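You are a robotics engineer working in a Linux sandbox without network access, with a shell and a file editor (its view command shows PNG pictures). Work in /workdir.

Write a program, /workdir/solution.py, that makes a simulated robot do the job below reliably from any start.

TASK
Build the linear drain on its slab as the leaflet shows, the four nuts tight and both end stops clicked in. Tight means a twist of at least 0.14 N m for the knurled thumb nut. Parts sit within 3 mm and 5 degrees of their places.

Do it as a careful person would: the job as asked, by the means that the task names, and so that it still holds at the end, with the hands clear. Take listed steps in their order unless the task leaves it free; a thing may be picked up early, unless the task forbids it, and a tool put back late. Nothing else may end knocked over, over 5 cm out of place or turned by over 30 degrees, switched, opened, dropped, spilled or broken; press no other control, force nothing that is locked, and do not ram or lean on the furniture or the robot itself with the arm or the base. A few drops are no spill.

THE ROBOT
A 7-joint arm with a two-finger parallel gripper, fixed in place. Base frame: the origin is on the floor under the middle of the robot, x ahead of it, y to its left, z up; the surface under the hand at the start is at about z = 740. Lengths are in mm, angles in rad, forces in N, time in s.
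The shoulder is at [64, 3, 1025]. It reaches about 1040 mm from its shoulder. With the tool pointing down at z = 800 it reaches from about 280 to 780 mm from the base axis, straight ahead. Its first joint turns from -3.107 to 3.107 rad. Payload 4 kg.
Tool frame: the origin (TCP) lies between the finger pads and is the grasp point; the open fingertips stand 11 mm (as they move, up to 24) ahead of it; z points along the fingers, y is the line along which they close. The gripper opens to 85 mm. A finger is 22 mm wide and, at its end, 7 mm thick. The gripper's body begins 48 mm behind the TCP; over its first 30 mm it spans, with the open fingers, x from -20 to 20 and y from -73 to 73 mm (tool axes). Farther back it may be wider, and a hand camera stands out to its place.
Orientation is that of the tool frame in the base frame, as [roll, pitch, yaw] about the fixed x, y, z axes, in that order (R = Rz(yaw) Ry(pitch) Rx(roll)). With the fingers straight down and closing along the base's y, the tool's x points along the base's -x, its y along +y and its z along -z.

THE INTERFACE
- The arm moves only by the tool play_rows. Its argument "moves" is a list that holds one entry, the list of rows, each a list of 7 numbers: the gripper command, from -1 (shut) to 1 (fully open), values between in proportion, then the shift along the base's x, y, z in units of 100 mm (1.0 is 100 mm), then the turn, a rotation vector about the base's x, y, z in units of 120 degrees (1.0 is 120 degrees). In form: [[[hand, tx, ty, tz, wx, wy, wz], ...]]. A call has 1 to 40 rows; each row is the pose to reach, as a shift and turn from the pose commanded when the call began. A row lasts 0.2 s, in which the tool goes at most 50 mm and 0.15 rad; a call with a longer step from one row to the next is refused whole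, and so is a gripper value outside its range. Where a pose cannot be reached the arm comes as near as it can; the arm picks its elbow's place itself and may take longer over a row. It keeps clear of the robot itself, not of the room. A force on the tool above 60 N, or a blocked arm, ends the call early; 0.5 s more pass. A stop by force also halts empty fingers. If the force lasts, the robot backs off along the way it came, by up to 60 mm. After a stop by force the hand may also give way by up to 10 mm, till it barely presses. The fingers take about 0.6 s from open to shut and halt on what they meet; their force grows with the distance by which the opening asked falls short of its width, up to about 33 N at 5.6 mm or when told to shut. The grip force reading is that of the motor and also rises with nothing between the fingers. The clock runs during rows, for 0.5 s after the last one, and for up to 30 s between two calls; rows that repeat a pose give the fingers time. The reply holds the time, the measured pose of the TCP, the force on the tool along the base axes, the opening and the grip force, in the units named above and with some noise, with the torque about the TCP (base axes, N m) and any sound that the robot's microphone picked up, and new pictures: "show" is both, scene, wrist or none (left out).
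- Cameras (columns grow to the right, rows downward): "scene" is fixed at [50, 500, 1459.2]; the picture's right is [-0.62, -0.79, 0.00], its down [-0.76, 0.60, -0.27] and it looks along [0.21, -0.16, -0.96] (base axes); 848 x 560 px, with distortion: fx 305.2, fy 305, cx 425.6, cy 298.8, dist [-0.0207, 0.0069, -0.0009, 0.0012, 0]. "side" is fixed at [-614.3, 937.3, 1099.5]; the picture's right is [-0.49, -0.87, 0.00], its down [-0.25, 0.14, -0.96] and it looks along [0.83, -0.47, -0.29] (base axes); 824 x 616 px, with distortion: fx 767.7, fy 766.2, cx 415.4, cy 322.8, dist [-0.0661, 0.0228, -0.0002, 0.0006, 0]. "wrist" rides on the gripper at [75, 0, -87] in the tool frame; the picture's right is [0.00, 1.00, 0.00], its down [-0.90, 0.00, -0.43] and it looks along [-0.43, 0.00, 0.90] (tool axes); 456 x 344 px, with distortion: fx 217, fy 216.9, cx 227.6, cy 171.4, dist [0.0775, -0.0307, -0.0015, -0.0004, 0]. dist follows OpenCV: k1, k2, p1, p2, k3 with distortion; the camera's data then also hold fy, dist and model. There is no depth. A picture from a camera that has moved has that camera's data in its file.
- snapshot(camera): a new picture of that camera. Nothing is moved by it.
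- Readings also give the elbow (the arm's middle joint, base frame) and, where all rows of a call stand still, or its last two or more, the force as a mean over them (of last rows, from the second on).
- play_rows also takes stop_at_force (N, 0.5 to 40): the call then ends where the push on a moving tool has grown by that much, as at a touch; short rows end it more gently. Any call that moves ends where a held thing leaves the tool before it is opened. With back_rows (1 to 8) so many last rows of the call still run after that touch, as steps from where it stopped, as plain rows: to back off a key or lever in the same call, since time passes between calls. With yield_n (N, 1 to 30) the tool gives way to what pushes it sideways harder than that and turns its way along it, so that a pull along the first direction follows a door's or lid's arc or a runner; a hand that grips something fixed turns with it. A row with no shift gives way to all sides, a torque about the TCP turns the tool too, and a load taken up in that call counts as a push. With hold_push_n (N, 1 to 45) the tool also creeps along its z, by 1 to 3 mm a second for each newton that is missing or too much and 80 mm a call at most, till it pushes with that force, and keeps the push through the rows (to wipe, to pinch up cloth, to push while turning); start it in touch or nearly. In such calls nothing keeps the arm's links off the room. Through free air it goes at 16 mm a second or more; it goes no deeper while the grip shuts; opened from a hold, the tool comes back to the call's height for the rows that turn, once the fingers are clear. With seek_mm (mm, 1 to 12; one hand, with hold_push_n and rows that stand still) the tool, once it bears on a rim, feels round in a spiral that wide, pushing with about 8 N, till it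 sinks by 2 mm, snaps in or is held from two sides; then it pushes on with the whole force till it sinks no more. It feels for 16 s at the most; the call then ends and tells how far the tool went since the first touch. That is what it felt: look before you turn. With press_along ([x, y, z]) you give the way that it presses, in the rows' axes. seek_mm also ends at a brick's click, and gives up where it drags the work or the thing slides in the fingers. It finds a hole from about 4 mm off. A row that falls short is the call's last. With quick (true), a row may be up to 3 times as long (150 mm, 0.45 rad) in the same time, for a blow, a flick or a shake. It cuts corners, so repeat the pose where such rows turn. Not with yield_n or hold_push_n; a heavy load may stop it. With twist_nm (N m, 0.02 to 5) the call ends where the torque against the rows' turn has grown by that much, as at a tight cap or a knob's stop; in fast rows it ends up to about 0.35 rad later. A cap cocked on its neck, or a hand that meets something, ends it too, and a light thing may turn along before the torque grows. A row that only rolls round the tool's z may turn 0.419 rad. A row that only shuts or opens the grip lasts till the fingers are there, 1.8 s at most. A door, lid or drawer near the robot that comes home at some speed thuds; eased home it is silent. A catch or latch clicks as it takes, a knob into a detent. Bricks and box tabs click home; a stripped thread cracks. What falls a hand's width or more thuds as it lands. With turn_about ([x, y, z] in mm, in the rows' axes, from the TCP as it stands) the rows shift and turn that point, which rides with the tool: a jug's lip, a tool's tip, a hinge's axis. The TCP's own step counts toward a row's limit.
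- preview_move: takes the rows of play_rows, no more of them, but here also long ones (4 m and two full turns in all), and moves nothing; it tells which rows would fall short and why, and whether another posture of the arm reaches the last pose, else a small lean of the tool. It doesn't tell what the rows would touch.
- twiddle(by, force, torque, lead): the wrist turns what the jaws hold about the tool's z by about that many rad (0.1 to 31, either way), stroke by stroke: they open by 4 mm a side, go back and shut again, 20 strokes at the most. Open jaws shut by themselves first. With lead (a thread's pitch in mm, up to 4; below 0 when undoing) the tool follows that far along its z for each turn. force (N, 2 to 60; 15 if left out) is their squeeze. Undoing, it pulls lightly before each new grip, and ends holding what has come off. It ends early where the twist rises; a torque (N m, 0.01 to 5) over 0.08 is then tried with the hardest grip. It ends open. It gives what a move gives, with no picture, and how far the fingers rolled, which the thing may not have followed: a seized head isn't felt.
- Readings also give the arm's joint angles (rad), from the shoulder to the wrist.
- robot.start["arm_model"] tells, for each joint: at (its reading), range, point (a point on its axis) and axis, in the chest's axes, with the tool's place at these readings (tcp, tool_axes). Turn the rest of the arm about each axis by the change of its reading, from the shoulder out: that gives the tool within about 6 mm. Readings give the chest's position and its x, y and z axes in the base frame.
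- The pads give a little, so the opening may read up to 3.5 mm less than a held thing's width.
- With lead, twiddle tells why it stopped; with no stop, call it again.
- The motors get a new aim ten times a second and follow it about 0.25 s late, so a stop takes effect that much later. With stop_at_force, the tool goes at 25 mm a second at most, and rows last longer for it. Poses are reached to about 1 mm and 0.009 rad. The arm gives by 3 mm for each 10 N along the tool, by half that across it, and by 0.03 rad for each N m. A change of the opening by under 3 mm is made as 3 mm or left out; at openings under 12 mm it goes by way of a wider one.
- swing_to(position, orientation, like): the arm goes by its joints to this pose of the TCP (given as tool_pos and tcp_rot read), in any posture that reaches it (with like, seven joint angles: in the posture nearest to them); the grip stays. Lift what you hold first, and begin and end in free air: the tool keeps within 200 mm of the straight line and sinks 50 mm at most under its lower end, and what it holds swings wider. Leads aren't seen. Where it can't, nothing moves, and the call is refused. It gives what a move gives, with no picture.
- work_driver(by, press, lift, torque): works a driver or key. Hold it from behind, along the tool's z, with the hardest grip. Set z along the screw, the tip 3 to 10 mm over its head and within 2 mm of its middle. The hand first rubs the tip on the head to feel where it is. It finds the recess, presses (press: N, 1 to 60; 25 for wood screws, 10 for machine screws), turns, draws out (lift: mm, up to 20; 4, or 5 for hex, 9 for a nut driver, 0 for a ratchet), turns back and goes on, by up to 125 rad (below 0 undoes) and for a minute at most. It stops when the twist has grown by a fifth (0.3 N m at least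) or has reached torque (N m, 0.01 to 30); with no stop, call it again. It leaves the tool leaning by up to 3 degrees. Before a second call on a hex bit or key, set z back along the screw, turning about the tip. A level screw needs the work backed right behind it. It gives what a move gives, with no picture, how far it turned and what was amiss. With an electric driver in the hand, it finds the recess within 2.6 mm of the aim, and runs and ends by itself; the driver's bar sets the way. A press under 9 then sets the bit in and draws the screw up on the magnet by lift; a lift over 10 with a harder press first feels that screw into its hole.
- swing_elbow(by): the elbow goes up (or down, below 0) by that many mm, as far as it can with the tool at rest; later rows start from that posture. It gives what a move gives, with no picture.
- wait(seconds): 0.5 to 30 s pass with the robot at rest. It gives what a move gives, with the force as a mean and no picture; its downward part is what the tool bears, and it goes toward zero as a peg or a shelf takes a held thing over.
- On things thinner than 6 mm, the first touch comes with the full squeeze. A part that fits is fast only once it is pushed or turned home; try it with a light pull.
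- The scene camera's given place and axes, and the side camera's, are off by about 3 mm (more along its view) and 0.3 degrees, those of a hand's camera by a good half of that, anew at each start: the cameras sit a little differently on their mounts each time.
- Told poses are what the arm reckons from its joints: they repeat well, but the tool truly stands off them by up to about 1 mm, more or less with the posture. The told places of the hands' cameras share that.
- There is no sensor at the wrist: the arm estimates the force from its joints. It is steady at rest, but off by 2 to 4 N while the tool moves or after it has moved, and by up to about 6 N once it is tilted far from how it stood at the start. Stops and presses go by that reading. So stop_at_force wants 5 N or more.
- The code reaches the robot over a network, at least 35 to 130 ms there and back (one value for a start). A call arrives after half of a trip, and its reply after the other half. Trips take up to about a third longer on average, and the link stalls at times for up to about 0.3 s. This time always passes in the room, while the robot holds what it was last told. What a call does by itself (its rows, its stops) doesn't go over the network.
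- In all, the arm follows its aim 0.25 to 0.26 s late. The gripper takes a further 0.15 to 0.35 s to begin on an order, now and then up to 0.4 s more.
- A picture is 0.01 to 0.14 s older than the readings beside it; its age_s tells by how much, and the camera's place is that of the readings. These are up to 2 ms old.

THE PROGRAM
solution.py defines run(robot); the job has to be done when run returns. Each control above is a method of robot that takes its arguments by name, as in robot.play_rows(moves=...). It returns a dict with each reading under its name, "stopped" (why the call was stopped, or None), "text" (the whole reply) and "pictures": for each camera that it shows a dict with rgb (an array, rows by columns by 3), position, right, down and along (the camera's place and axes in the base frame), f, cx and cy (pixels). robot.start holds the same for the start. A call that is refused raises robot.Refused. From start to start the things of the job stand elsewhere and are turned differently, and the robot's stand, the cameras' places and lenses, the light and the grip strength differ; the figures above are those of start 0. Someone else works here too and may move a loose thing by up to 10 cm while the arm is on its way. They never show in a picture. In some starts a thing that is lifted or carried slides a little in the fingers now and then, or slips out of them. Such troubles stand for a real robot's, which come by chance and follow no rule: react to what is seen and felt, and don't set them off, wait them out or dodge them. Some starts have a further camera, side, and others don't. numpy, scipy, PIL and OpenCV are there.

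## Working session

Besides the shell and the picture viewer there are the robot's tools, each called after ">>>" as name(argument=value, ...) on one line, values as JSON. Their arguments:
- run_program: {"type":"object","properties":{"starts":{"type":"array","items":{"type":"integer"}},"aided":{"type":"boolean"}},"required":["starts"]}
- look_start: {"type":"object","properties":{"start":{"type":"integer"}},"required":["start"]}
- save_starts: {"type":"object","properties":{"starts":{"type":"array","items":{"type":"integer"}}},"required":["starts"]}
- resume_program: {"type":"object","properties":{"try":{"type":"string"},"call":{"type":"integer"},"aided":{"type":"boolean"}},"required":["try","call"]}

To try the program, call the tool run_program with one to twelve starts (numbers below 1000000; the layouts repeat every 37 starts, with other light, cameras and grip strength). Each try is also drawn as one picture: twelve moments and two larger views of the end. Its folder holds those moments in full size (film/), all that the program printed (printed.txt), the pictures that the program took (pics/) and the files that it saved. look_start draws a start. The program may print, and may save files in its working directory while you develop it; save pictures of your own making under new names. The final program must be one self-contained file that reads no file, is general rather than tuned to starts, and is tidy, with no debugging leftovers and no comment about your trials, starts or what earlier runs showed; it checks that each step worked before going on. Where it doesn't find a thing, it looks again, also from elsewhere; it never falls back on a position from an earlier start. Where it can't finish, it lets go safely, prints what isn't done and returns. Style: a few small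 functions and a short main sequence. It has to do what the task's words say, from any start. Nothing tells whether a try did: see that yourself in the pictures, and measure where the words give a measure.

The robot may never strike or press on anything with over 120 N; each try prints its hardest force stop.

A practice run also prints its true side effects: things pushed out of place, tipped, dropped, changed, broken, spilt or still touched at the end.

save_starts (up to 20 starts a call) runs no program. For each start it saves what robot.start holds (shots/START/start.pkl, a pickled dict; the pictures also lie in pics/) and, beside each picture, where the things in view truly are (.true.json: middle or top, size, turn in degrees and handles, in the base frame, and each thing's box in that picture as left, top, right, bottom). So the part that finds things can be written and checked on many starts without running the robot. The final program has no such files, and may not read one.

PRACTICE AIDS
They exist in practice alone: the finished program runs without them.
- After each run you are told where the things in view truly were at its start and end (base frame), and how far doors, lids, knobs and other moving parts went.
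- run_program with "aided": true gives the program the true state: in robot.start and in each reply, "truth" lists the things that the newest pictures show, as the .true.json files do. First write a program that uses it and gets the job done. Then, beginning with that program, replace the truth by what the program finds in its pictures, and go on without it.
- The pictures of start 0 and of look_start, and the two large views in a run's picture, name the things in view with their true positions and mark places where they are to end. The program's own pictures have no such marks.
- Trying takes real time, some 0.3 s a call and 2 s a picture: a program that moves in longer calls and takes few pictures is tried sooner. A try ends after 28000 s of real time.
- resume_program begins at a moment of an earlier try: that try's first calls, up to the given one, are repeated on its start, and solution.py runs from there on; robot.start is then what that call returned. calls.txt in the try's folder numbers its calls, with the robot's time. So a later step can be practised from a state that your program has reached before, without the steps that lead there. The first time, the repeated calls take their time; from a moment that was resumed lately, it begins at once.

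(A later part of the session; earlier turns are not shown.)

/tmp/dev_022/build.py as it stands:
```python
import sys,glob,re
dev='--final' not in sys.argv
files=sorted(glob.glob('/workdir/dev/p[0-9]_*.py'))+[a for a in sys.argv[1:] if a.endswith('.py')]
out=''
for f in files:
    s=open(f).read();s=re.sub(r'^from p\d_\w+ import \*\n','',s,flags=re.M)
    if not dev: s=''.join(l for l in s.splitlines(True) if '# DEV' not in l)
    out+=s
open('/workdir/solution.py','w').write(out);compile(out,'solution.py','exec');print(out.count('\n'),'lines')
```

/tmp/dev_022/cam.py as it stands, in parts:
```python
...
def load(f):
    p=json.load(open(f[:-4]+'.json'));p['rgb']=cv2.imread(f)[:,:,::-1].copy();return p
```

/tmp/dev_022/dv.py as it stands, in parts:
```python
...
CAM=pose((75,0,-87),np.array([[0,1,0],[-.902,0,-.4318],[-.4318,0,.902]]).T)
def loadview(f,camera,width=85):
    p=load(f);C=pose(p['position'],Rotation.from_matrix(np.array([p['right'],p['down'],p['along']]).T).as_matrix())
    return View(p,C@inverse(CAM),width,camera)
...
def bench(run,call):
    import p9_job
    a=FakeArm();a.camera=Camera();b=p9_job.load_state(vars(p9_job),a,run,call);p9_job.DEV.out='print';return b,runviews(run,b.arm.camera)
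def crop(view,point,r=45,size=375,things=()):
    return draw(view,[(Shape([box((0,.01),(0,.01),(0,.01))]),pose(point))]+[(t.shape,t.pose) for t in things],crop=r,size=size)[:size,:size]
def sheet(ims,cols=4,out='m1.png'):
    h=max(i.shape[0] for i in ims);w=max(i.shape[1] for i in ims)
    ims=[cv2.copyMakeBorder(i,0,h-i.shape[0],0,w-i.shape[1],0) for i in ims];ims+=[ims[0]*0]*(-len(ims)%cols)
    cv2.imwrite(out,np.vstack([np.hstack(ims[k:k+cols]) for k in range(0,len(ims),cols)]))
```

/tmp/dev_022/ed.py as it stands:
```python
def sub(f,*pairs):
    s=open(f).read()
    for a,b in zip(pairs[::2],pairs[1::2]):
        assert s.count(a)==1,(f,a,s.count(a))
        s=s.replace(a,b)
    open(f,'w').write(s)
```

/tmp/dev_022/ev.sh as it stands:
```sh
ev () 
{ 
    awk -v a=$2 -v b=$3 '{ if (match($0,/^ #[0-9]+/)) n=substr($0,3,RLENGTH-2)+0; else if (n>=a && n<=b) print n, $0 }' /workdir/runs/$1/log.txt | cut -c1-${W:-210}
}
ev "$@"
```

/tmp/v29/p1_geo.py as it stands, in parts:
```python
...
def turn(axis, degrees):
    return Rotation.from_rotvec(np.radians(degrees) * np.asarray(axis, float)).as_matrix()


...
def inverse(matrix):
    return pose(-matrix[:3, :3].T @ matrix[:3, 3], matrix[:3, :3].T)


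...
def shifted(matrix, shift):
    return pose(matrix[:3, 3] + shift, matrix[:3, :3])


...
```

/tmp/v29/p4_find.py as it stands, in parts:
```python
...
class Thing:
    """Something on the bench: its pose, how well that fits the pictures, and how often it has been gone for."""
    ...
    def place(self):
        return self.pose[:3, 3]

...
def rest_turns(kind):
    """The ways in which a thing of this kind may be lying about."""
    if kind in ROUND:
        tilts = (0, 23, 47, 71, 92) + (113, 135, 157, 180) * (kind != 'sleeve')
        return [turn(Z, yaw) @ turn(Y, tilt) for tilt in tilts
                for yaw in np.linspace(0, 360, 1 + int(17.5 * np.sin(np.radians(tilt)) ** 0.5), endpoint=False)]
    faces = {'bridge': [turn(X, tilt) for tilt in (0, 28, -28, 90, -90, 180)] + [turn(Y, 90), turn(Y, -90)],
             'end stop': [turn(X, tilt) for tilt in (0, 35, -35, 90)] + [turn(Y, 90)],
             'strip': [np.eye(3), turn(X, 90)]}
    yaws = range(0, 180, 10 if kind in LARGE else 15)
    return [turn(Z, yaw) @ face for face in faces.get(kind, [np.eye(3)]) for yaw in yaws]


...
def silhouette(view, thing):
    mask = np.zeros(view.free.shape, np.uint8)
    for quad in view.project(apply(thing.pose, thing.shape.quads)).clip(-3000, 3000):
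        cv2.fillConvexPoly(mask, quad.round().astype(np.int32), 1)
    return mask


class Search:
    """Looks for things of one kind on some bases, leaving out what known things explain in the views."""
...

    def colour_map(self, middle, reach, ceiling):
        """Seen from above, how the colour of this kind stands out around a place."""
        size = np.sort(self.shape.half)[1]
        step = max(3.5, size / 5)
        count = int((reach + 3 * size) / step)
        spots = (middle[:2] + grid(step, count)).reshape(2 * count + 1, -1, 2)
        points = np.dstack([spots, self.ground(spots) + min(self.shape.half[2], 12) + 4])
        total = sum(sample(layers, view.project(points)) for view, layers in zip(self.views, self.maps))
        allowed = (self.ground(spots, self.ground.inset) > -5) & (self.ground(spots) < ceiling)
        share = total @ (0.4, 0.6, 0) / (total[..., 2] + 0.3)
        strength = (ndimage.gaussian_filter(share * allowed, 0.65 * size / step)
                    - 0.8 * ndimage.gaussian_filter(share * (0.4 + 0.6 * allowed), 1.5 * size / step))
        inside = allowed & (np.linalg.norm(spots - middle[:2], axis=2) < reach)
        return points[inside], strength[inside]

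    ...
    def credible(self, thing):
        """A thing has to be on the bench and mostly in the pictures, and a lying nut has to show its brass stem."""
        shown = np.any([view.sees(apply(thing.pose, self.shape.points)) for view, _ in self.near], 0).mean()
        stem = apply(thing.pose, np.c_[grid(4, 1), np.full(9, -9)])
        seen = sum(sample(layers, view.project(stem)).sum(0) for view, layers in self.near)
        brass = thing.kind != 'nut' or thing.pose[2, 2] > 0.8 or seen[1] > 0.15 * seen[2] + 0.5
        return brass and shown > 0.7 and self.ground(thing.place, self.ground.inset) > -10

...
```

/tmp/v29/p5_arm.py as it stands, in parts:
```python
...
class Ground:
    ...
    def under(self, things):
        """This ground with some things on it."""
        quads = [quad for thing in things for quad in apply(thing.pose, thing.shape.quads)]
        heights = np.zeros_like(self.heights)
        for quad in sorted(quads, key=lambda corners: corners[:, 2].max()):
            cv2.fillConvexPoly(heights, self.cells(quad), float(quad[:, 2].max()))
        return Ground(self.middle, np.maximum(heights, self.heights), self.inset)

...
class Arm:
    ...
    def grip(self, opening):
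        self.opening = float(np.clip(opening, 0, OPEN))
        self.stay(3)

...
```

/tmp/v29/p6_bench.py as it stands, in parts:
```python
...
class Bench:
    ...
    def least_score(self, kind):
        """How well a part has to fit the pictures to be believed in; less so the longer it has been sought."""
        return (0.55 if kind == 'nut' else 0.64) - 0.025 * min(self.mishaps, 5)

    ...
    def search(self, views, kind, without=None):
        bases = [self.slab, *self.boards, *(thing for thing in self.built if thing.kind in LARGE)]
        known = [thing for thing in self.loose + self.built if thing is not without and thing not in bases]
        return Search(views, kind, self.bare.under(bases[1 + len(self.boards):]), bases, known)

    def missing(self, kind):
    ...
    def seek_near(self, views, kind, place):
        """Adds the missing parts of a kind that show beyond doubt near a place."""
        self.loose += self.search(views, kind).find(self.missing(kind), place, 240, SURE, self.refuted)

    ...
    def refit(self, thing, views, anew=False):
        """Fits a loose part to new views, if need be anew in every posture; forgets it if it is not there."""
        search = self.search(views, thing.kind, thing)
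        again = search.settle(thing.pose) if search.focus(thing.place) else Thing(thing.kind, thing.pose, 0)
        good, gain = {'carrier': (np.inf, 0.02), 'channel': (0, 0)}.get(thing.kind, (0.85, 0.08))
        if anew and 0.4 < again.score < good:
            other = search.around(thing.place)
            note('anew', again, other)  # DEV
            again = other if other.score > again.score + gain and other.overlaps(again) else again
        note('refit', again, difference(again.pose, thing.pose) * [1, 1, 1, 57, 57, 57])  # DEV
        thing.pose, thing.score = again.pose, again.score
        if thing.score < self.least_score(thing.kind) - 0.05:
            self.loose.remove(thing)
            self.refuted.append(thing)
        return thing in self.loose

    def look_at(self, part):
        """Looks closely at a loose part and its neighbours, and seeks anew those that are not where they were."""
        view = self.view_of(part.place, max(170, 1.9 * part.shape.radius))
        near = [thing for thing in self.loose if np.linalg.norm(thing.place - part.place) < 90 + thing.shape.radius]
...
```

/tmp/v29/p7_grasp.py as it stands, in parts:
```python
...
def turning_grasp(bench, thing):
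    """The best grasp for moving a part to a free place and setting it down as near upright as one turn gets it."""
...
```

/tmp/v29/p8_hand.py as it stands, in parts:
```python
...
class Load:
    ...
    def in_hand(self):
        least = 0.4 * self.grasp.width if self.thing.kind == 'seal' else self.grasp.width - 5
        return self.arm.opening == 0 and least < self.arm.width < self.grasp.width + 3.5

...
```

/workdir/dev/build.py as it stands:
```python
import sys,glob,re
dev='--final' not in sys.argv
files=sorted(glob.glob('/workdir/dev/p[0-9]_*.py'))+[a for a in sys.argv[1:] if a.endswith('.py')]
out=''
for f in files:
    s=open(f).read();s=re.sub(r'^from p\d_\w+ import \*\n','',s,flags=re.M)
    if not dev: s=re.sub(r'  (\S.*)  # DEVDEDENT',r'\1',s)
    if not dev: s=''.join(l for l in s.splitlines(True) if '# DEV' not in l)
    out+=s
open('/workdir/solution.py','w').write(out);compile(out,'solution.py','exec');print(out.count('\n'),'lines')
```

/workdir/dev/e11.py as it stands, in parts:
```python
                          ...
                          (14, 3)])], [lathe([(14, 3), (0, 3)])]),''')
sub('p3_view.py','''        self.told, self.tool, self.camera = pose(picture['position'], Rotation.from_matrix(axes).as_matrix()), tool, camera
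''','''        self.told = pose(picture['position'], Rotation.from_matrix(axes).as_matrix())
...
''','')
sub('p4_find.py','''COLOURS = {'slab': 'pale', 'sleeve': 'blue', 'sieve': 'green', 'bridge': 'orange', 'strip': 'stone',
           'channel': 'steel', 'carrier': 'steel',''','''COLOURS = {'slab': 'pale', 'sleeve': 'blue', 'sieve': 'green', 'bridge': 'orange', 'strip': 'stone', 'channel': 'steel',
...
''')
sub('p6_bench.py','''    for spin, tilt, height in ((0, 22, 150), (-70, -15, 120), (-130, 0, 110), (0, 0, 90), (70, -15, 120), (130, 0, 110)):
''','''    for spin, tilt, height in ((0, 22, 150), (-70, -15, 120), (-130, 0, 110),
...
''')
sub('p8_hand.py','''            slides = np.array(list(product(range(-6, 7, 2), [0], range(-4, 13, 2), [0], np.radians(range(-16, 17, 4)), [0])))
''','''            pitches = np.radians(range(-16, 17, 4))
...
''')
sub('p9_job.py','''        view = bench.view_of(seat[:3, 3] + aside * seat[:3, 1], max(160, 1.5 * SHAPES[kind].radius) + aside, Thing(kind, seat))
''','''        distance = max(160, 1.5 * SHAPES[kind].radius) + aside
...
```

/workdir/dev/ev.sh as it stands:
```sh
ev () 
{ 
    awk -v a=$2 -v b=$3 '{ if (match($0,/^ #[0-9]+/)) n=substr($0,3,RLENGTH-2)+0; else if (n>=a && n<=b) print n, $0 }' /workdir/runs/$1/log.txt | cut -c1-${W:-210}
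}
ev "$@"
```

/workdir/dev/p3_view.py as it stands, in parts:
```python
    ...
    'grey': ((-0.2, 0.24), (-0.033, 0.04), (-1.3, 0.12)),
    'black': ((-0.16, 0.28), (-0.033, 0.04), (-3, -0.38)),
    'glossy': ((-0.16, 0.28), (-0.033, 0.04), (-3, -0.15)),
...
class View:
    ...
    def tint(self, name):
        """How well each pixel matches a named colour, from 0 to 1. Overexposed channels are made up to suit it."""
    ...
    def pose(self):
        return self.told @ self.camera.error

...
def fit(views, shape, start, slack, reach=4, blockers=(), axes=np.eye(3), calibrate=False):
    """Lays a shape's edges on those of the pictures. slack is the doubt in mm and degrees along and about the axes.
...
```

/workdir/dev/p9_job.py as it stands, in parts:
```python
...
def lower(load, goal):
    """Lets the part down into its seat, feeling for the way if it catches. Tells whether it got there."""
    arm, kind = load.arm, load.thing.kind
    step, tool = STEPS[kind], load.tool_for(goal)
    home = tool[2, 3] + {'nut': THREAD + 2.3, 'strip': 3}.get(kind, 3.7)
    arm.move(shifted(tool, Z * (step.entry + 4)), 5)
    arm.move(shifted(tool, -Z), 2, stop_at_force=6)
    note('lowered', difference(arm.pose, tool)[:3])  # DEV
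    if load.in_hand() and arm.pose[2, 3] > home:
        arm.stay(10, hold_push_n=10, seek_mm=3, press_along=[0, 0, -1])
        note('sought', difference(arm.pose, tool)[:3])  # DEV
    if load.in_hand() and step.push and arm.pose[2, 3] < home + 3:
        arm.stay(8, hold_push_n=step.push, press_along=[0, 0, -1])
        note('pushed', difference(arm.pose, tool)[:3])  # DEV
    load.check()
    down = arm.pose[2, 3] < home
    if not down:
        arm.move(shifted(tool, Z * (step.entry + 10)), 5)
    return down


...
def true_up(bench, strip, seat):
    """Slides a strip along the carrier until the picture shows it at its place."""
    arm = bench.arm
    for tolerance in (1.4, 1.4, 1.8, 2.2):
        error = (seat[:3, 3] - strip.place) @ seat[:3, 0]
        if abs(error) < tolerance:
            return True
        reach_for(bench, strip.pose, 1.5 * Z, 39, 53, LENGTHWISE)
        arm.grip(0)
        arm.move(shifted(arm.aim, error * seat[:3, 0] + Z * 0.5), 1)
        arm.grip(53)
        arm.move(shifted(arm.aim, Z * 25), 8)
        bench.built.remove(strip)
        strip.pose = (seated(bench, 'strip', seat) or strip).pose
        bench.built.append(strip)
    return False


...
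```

```bash
cd /workdir/dev; python3 - <<'E'
from ed import sub
sub('p3_view.py',
"""    'black': ((-0.16""","""    'glare': ((-0.16, 0.16), (-0.033, 0.04), (0.22, 1)),
    'black': ((-0.16""")
sub('p4_find.py',
"""             'end stop': [turn(X, tilt) for tilt in (0, 35, -35, 90)] + [turn(Y, 90)],""",
"""             'end stop': [turn(X, tilt) for tilt in (0, 35, -35, 90)] + [turn(Y, tilt) for tilt in (90, 48, -48)],""",
"""    def colour_map(self, middle, reach, ceiling):""",
"""    def allow_glare(self):
        \"\"\"Counts in what glares, as a face does that leans toward the light, unless a known thing explains it.\"\"\"
        for view, layers in zip(self.views, self.maps):
            explained = sum(silhouette(view, thing) for thing in self.known if thing.kind not in ('slab', 'board'))
            layers[..., :2] = np.maximum(layers[..., :2], (view.tint('glare') * (explained == 0))[..., None])

    def colour_map(self, middle, reach, ceiling):""",
"""        \"\"\"A thing has to be on the bench and mostly in the pictures, and a lying nut has to show its brass stem.\"\"\"
""",
"""        \"\"\"A thing has to be on the bench and mostly in the pictures. A lying nut has to show its brass stem, and an end
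        stop, which is as grey as the slab, edges that run both ways.\"\"\"
        if thing.kind == 'end stop':
            _, borne, worst = fit([view for view, _ in self.near], self.shape, thing.pose, (0,) * 6, 2, self.known)
            if worst < 0.55 * borne:
                return False
""")
sub('p6_bench.py',
"""        return Search(views, kind, self.bare.under(bases[1 + len(self.boards):]), bases, known)
""",
"""        search = Search(views, kind, self.bare.under(bases[1 + len(self.boards):]), bases, known)
        if kind == 'end stop' and self.built:
            search.allow_glare()
        return search
""")
E
cat > t67.py <<'E'
from dv import *
from p9_job import *
import p4_find,p6_bench
def views_at(run,b,calls):
    L=[l for l in open(f'/workdir/runs/{run}/log.txt') if l.startswith(' #') and "'show'" in l]
    F=sorted(glob.glob(f'/workdir/runs/{run}/pics/*_wrist.png'))
    P=np.array([json.load(open(f[:-3]+'json'))['position'] for f in F]);out=[];k=0;M={}
    T=np.array([(lambda C:(C@inverse(CAM))[:3,3])(pose(j['position'],np.array([j['right'],j['down'],j['along']]).T)) for j in (json.load(open(f[:-3]+'json')) for f in F)])
    for l in L:
        n=int(l.split()[0][1:]);p=np.array(re.search(r't[\d.]+ \[([^]]*)\]',l).group(1).split(),float)
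        d=np.linalg.norm(T[k:]-p,axis=1);j=np.flatnonzero(d<2.5)
        if len(j): k+=j[0];M[n]=(F[k],float(re.search(r' w ([\d.]+)',l).group(1)));k+=1
    return [loadview(M[c][0],b.arm.camera,M[c][1]) for c in calls]
if __name__=='__main__':
    run='029_start140';b,V=bench(run,357);vs=views_at(run,b,(376,378));b.mishaps=1
    b.loose.remove(min((t for t in b.loose if t.kind=='end stop'),key=lambda t:np.linalg.norm(t.place[:2]-(584,307))))
    t0=time.time();b.seek_near(vs,'end stop',np.array([508,350,874.]));print(time.time()-t0)
    t=b.loose[-1];print(t)
    g=turning_grasp(b,t);print(g and (g.cost,g.width,g.opening,(t.pose@inverse(g.held))[:3,1:3].T,Thing('end stop',g.goal)))
    sheet([crop(v,t.place,60,340,[t]) for v in vs],2)
E
python3 t67.py; W=150 bash ev.sh 023_start114 305 335 | head -20;  W=150 bash ev.sh 026_start133 345 372 | head -24
```

```text
found end stop [529. 336. 757.19] 0.35 <end stop [539.6 337. 756.5] z[-0.53 0.54 0.65] x134.1 s1.01>
0.9273581504821777
<end stop [539.6 337.  756.5] z[-0.53  0.54  0.65] x134.1 s1.01>
(np.float64(5.0196056489451575), 51, 56, array([[ 0.72,  0.7 ,  0.  ],
       [ 0.  ,  0.  , -1.  ]]), <end stop [591.8 119.4 769.7] z[-0.  0.  1.] x105.2 s1.00>)
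305 MISHAP the end stop is not in the fingers
309 relocated [0.45 -0.23 0.03 -0. -0. -0.02] 0.83
311 inspected end stop [2.21 -1.02 0.04 -0.19] 0.37
313 inspected end stop [1.67 -1.9 0.01 -1.23] 0.34
317 found end stop [520.11 300.53 769.45] 0.44 <end stop [521.4 302.1 769.5] z[-0. -0. 1.] x134.9 s0.93>
319 refit <bridge [597.1 221.5 767.2] z[0. -0. 1.] x135.0 s0.83> [0.12 -0.04 -0.01 0. 0. -0.04]
319 refit <bridge [557.4 261. 767.2] z[-0. -0. 1.] x135.2 s0.80> [0.14 -0.06 -0. 0. -0. 0.15]
319 refit <trap [488.4 231.5 766.9] z[0. 0. 1.] x-32.4 s0.94> [0.12 -0.17 0. -0. 0. 0.48]
319 refit <end stop [478. 340.6 769.5] z[-0. 0. 1.] x134.7 s0.69> [-0.17 -0.25 -0.01 -0. -0. -0.15]
319 anew <end stop [519.9 301.4 769.4] z[0. 0. 1.] x133.9 s0.70> <end stop [519.9 301.4 769.4] z[0. -0. 1.] x133.3 s0.70>
319 refit <end stop [519.9 301.4 769.4] z[0. 0. 1.] x133.9 s0.70> [-1.49 -0.67 -0.08 -0. 0. -1.01]
319 building <end stop [519.9 301.4 769.4] z[0. 0. 1.] x133.9 s0.70> 0.16 24 24 43.88 45.04
321 refit <end stop [519.1 301. 769.4] z[-0. -0. 1.] x134.6 s0.65> [-0.87 -0.36 0.01 0. -0. 0.71]
321 refit <end stop [519.8 301.7 769.4] z[0. 0. 1.] x134.5 s0.73> [0.78 0.65 0.01 -0. 0. -0.09]
327 held end stop [0.33 0.08 -0.07 -0.22] 0.65 [0.33 0.08 -0.07 -0.22] 0.65
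327 host [0.18 -0.47 -0.08 -0.18] 0.74 1161.58
329 lowered [-0.06 -0.11 0.07]
330 pushed [0.14 0.79 -4.53]
332 short [0.7 0.85 16.6]
334 inspected end stop [-0.26 -0.06 -0.04 0.16] 0.84
345 MISHAP the end stop is not in the fingers
349 relocated [-0.17 -0.25 0.05 0. -0. 0.09] 0.88
351 inspected end stop [0.92 0.76 0.01 0.] 0.31
353 inspected end stop [-2.1 2. 0. 0.34] 0.36
357 found end stop [430.38 493.43 775.6] 0.34 <end stop [423.4 481.3 775.6] z[-0. 0. 1.] x43.6 s0.51>
357 found end stop [293.88 640.43 775.6] 0.33 <end stop [297.1 644.4 764.6] z[-0.72 0.7 -0.] x-44.3 s0.54>
357 found end stop [227.38 517.93 775.6] 0.33 <end stop [232.6 522.5 764.6] z[-0.69 0.72 -0.] x-46.1 s0.50>
357 found end stop [360.38 556.43 775.6] 0.32 <end stop [358. 545.6 788.5] z[0.4 -0.56 0.73] x45.7 s0.59>
357 found end stop [244.88 591.43 775.6] 0.31 <end stop [258.4 599.9 764.6] z[-0.71 0.7 -0.] x-44.4 s0.61>
357 found end stop [160.88 381.43 755.59] 0.29 <end stop [0. 0. 0.] z[0. 0. 1.] x0.0 s0.00>
357 found end stop [97.88 447.93 755.59] 0.28 <end stop [0. 0. 0.] z[0. 0. 1.] x0.0 s0.00>
357 found end stop [297.38 479.43 775.6] 0.28 <end stop [295.1 489.4 823.5] z[0.69 0.73 -0.] x-133.3 s0.64>
357 found end stop [353.38 440.93 775.6] 0.27 <end stop [368.5 426.8 787.3] z[0.41 -0.39 0.82] x45.7 s0.45>
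```

View /workdir/dev/m1.png

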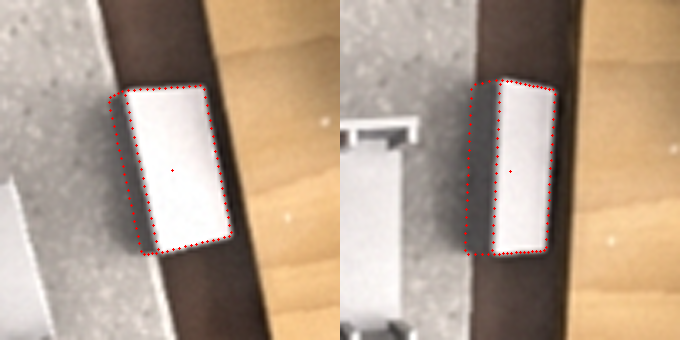

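```bash
cd /workdir/dev; W=150 bash ev.sh 026_start133 372 470 | grep -E "end stop|MISHAP" | head -30; ls ../runs/026_start133/*.pkl | tr '\n' ' ' | sed 's|../runs/026_start133/||g'
```

```text
381 found end stop [514.34 373.52 755.59] 0.38 <end stop [510.7 374.6 755.6] z[0. -0. 1.] x135.8 s0.87>
383 refit <end stop [512.1 374.4 755.6] z[-0. 0. 1.] x136.0 s1.03> [1.38 -0.29 -0.01 -0. -0. 0.18]
383 turning <end stop [512.1 374.4 755.6] z[-0. 0. 1.] x136.0 s1.03> 0.52 51 65 tool [0.69 0.72 0. 0. 0. -1.] <end stop [525.3 311.6 767.6] z[0. 0. 1.
385 refit <end stop [512.9 374.1 755.6] z[0. -0. 1.] x136.0 s0.74> [0.87 -0.28 0.02 0. 0. -0.05]
385 refit <end stop [512.5 374.4 755.8] z[-0. 0. 1.] x135.7 s0.82> [-0.48 0.3 0.17 -0. -0. -0.21]
391 held end stop [-0.28 0. -0.59 1.14] 0.82 [-2.22 0. 1.83 3.41] 0.75
396 anew <end stop [525.3 312.1 767.6] z[-0. -0. 1.] x29.7 s0.78> <end stop [525.9 312.4 767.6] z[0. -0. 1.] x28.2 s0.73>
396 refit <end stop [525.3 312.1 767.6] z[-0. -0. 1.] x29.7 s0.78> [0.05 0.48 -0. 0. -0. -0.32]
396 building <end stop [525.3 312.1 767.6] z[-0. -0. 1.] x29.7 s0.78> 0.32 24 24 119.68 45.66
398 refit <end stop [527. 310.5 767.6] z[0. 0. 1.] x29.5 s0.85> [1.65 -1.54 -0.01 -0. 0. -0.2]
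398 refit <end stop [526. 312.4 767.6] z[-0. -0. 1.] x29.5 s0.79> [-0.96 1.88 0.01 0. -0. 0.06]
404 held end stop [-0.59 -0.07 -0.34 -0.02] 0.81 [-0.08 -0.04 -1.5 -0.17] 0.81
412 inspected end stop [-0.61 0.04 -0.03 -0.12] 0.70
454 MISHAP no trap is to be seen
470 MISHAP the trap has moved
state0031.pkl state0049.pkl state0065.pkl state0081.pkl state0097.pkl state0127.pkl state0145.pkl state0177.pkl state0210.pkl state0242.pkl state0315.pkl state0336.pkl state0416.pkl state0556.pkl state0576.pkl state0597.pkl state0643.pkl state0688.pkl state0708.pkl state0736.pkl state0765.pkl 
```

```bash
cd /workdir/dev; python3 - <<'E'
from ed import sub
sub('p6_bench.py',"if kind == 'end stop' and self.built:","if kind == 'end stop' and self.mishaps:",
"""        if thing.score < self.least_score(thing.kind) - 0.05:
            self.loose.remove(thing)
            self.refuted.append(thing)
        return thing in self.loose
""","""        if thing.score < self.least_score(thing.kind) - 0.05:
            self.forget(thing)
        return thing in self.loose

    def forget(self, thing):
        self.loose.remove(thing)
        self.refuted.append(thing)
""")
sub('p8_hand.py',"""        arm.grip(0)
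        self.held = shifted(""","""        arm.grip(0)
        if arm.width < 1:
            bench.forget(thing)
        self.held = shifted(""")
sub('p9_job.py',"""    if load.in_hand() and arm.pose[2, 3] > home:
""","""    if load.in_hand() and arm.pose[2, 3] > home - 1.7 * (kind == 'carrier'):
""")
E
cat >> t67.py <<'E'
    b.mishaps=0
    for v in vs:
        u=Thing('end stop',t.pose.copy());b.loose[-1]=u;b.refit(u,[v],True)
        if u not in b.loose: b.loose.append(u)
E
python3 t67.py; grep -n "def grip" -A14 p5_arm.py; grep -n "def side_grips" -A32 p7_grasp.py
```

```text
found end stop [529. 336. 757.19] 0.35 <end stop [539.6 337. 756.5] z[-0.53 0.54 0.65] x134.1 s1.01>
0.9778985977172852
<end stop [539.6 337.  756.5] z[-0.53  0.54  0.65] x134.1 s1.01>
(np.float64(5.0196056489451575), 51, 56, array([[ 0.72,  0.7 ,  0.  ],
       [ 0.  ,  0.  , -1.  ]]), <end stop [591.8 119.4 769.7] z[-0.  0.  1.] x105.2 s1.00>)
anew <end stop [539.5 336.7 758.1] z[-0.52 0.55 0.65] x134.2 s0.76> <end stop [531.5 347.6 777.] z[0.08 -0.08 0.99] x134.0 s0.75>
refit <end stop [539.5 336.7 758.1] z[-0.52 0.55 0.65] x134.2 s0.76> [-0.03 -0.24 1.66 -0. 0.25 -0.05]
anew <end stop [539.2 337.4 757.9] z[-0.53 0.54 0.66] x133.9 s0.75> <end stop [523.5 355. 775.9] z[-0.52 0.58 0.63] x136.4 s0.69>
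refit <end stop [539.2 337.4 757.9] z[-0.53 0.54 0.66] x133.9 s0.75> [-0.37 0.38 1.42 0.44 0.04 0.16]
165:    def grip(self, opening):
166-        self.opening = float(np.clip(opening, 0, OPEN))
167-        self.stay(3)
168-
169-    def swing_to(self, goal):
170-        """Goes by the joints, into the posture with the elbow up."""
171-        like = [np.radians(heading(goal[:3, 3] - SHOULDER)), 0.5, 0, 1.5, 0, 1.1, np.radians(lean_and_spin(goal)[1])]
172-        turns = Rotation.from_matrix(goal[:3, :3]).as_euler('xyz')
173-        with suppress(Mishap):
174-            return self.call('swing_to', goal, position=goal[:3, 3].tolist(), orientation=turns.tolist(), like=like)
175-        return False
176-
177-    def travel(self, goal, ground, load=np.zeros((0, 3))):
178-        """Goes up, across and down to the goal, so that the hand and its load stay over everything."""
179-        fine, coarse = hand_points(round(self.width), round(max(self.width, self.opening)), 0)
90:def side_grips(kind, place, depths=(9, 6, 4, 2.5, 1, -0.5, -2)):
91-    """Each way to pinch a part as it lies, as a cost, the width and the part's pose in tool axes."""
92-    for (width, middle, across), tilt in product(pinches(kind, place), (-36, -30, -25, -15, 0, 15, 30, 45, 55, 62)):
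93-        down = unit(across * across[2] - Z)
94-        axes = np.array([np.cross(across, down), across, down]).T @ turn(Y, tilt)
95-        lever = np.linalg.norm(middle - place[:3, 3])
96-        cost = abs(tilt) / 60 + 3 * abs(across[2]) + 2 * (width > 70) + (lever / 50) ** 2
97-        for depth in depths:
98-            if depth + 8 * np.sin(np.radians(abs(tilt))) > 1.9:
99-                held = inverse(tool_at(middle + depth * axes[:, 2], axes, width)) @ place
100-                yield cost + (9 - depth) ** 2 / 32, width, held
101-
102-
103-@lru_cache(None)
104-def lowest_point(width, tilt):
105-    """The height over the TCP of the tilted hand's lowest point."""
106-    fine, coarse = (points @ pointing_down(0, tilt)[2] for points in hand_points(width, min(OPEN, width + 5), 0.5))
107-    return min(fine.min(), coarse.min() - 4)
108-
109-
110-def resting_tilts(kind, held, width):
111-    """The tool's tilts at which a held part would rest on level ground, each with a cost for what is left to do."""
112-    x, _, z = held[:3, 0] if abs(held[1, 2]) > 0.7 else held[:3, 2]
113-    if kind in ROUND and abs(held[1, 2]) > 0.7:
114-        return [(tilt, 7.5 + tilt / 60) for tilt in (0, 20)]
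115-    tilts = []
116-    for step in (0, 90, -90, 180) + (72, -72) * (kind in ('seal', 'trap', 'sieve')):
117-        tilt = wrapped(np.degrees(np.arctan2(x, -z)) + step)
118-        turned = pose(axes=pointing_down(0, tilt)) @ held
119-        heights = apply(turned, SHAPES[kind].corners)[:, 2]
120-        tall = kind not in ROUND and kind != 'channel' and np.ptp(heights) > 36
121-        if -37 < tilt < 66 and lowest_point(round(width), round(tilt)) > heights.min() + 0.8:
122-            tilts.append((tilt, tilt_of(kind, turned) / 12 + 20 * tall + abs(tilt) / 60))
```

```bash
cd /workdir/dev; sed -n 1,88p p7_grasp.py
```

```text
from p6_bench import *


# ---------------------------------------------------------------- choosing grasps

# held is the part's pose in tool axes and goal its pose where it is let go.
Grasp = namedtuple('Grasp', 'cost width held opening goal release')

# For building, a part is held from above: its width there, the tool's yaws and tilts on it,
# and where the fingertips are from its middle, across the grip and upward. The seal is held by its wall.
ANY_YAW, LENGTHWISE, CROSSWISE = range(0, 360, 15), (0, 180), (90, 270)
TOP_GRIPS = {
    'seal': (9, ANY_YAW, [0, 12, -12, -20], (23, 4)),
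    'sleeve': (17, ANY_YAW, [0], (0, 2)),
    'channel': (58, LENGTHWISE, [0, 8, 16, 24, 32], (0, 9)),
    'nut': (22, ANY_YAW, [0], (0, 5.5)),
    'end stop': (10, CROSSWISE, [0], (0, 3)),
    'trap': (43.2, ANY_YAW, [0], (0, 5.5)),
    'sieve': (12, ANY_YAW, [0], (0, 5.5)),
    'bridge': (16, CROSSWISE, [0], (0, 0.5)),
    'carrier': (46, LENGTHWISE, [0, 8, 16], (0, -2.5)),
    'strip': (39, LENGTHWISE, [0, 10], (0, 0.5)),
}

# For moving a part or turning it over, it is pinched along one of its axes: the width, the axis and the place.
PINCHES = {
    'channel': [(58, Y, 15 * Z)],
    'end stop': [(10, X, 0 * Z), (51, Y, 0 * Z), (32, Z, 0 * Z)],
    'bridge': [(16, X, 4 * Z), (51, Y, 0 * Z), (10, Z, 4.75 * Z)],
    'carrier': [(9, Z, 0 * Z)] + [(46, Y, along * X) for along in range(-90, 91, 18)],
    'strip': [(79, X, 0 * Z), (39, Y, 0 * Z), (12, Z, 0 * Z)],
}
WIDEST_AT = {'seal': 7, 'sleeve': 0, 'nut': 5, 'trap': 8.5, 'sieve': 1.8}
REVERSIBLE = ('sleeve', 'end stop', 'strip')


def tool_at(tips, axes, width):
    return pose(tips - axes[:, 2] * fingertip(width), axes)


def room_for(tool, width, ground):
    """The cost of gripping something at this tool pose, and how far the fingers may be open there."""
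    effort = strain(tool)
    for cramped, (play, margin) in enumerate(((7, 4), (5, 2.5), (3.5, 1.5), (2.5, 0.5))):
        opening = min(OPEN, round(width + 2 * play))
        if effort < np.inf and ground.clearance(tool, *hand_points(round(width), opening, margin)) > 0.8:
            return effort + cramped / 2, opening
    return np.inf, OPEN


def tilt_of(kind, place):
    tilt = angle(place[:3, 2], Z)
    return min(tilt, 180 - tilt) if kind in REVERSIBLE else tilt


def top_grips(kind):
    """Each way to hold a part from above, as a cost, the width and the part's pose in tool axes."""
    width, yaws, tilts, tips = TOP_GRIPS[kind]
    for yaw, tilt, rise in product(yaws, tilts, (0, 1.5)):
        tool = tool_at(turn(Z, yaw) @ (0, *tips) + rise * Z, pointing_down(yaw, tilt), width)
        yield abs(tilt) / 30 + rise, width, inverse(tool)


def building_grasp(bench, thing, seat):
    """The best grasp from above with which the part can go straight to its seat, or None."""
    if angle(thing.pose[:3, 2], Z) > 32:
        return None
    ground, grasps = bench.ground(thing), []
    goals = [seat @ pose(axes=turn(Z, yaw)) for yaw in (ANY_YAW if thing.kind in ROUND else LENGTHWISE)]
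    for cost, width, held in top_grips(thing.kind):
        effort, opening = room_for(thing.pose @ inverse(held), width, ground)
        if effort < np.inf:
            ends = [(*room_for(shifted(goal @ inverse(held), 3 * Z), width, ground), goal) for goal in goals]
            more, release, goal = min(ends, key=lambda end: end[0])
            grasps.append(Grasp(cost + effort + more + bench.whim(), width, held, opening, goal, release))
    return min((grasp for grasp in grasps if grasp.cost < np.inf), key=lambda grasp: grasp.cost, default=None)


def pinches(kind, place):
    """Width, middle and direction of each way in which the fingers can close on a part about level."""
    axes, half = place[:3, :3], SHAPES[kind].half
    ways = [(width, apply(place, middle), side * axes @ axis)
            for width, axis, middle in PINCHES.get(kind, [(2 * half[2], Z, 0 * Z)]) for side in SIDES]
    if kind in ROUND:
        level, waist = unit(np.cross(axes[:, 2], Z + 1e-3 * X)), apply(place, Z * WIDEST_AT[kind])
        ways += [(2 * half[0], waist, turn(axes[:, 2], spin) @ level) for spin in range(0, 360, 20)]
    return [way for way in ways if abs(way[2][2]) < 0.45]
```

```bash
cd /workdir/dev; python3 build.py --final; cd ..; grep -nE "DEV|devlog|note\(|open\(|pickle" solution.py | head; awk 'length>120' solution.py | head; wc -l solution.py; python3 -m pyflakes solution.py 2>/dev/null | head; python3 -c "import solution"; sed -n 1,40p solution.py
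```

```text
1656 lines
1656 solution.py
"""Builds the linear drain on its slab.

The hand's camera finds the slab and the parts by colour, and their edges are fitted to models of them. Each part is
turned upright if need be, set into its seat, made fast, and checked by sight and touch before the next is fetched.
Lengths are in mm, angles in degrees unless they go to or come from the robot, and a pose is a 4 x 4 matrix.
"""
from collections import namedtuple
from contextlib import suppress
from functools import cached_property, lru_cache
from itertools import product

import cv2
import numpy as np
from scipy import ndimage
from scipy.spatial.transform import Rotation
from scipy.stats import qmc

X, Y, Z = np.eye(3)


# ---------------------------------------------------------------- geometry

def unit(v):
    return v / (np.linalg.norm(v, axis=-1, keepdims=True) + 1e-12)


def turn(axis, degrees):
    return Rotation.from_rotvec(np.radians(degrees) * np.asarray(axis, float)).as_matrix()


def pose(place=(0, 0, 0), axes=np.eye(3)):
    matrix = np.eye(4)
    matrix[:3, :3], matrix[:3, 3] = axes, place
    return matrix


def inverse(matrix):
    return pose(-matrix[:3, :3].T @ matrix[:3, 3], matrix[:3, :3].T)
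```

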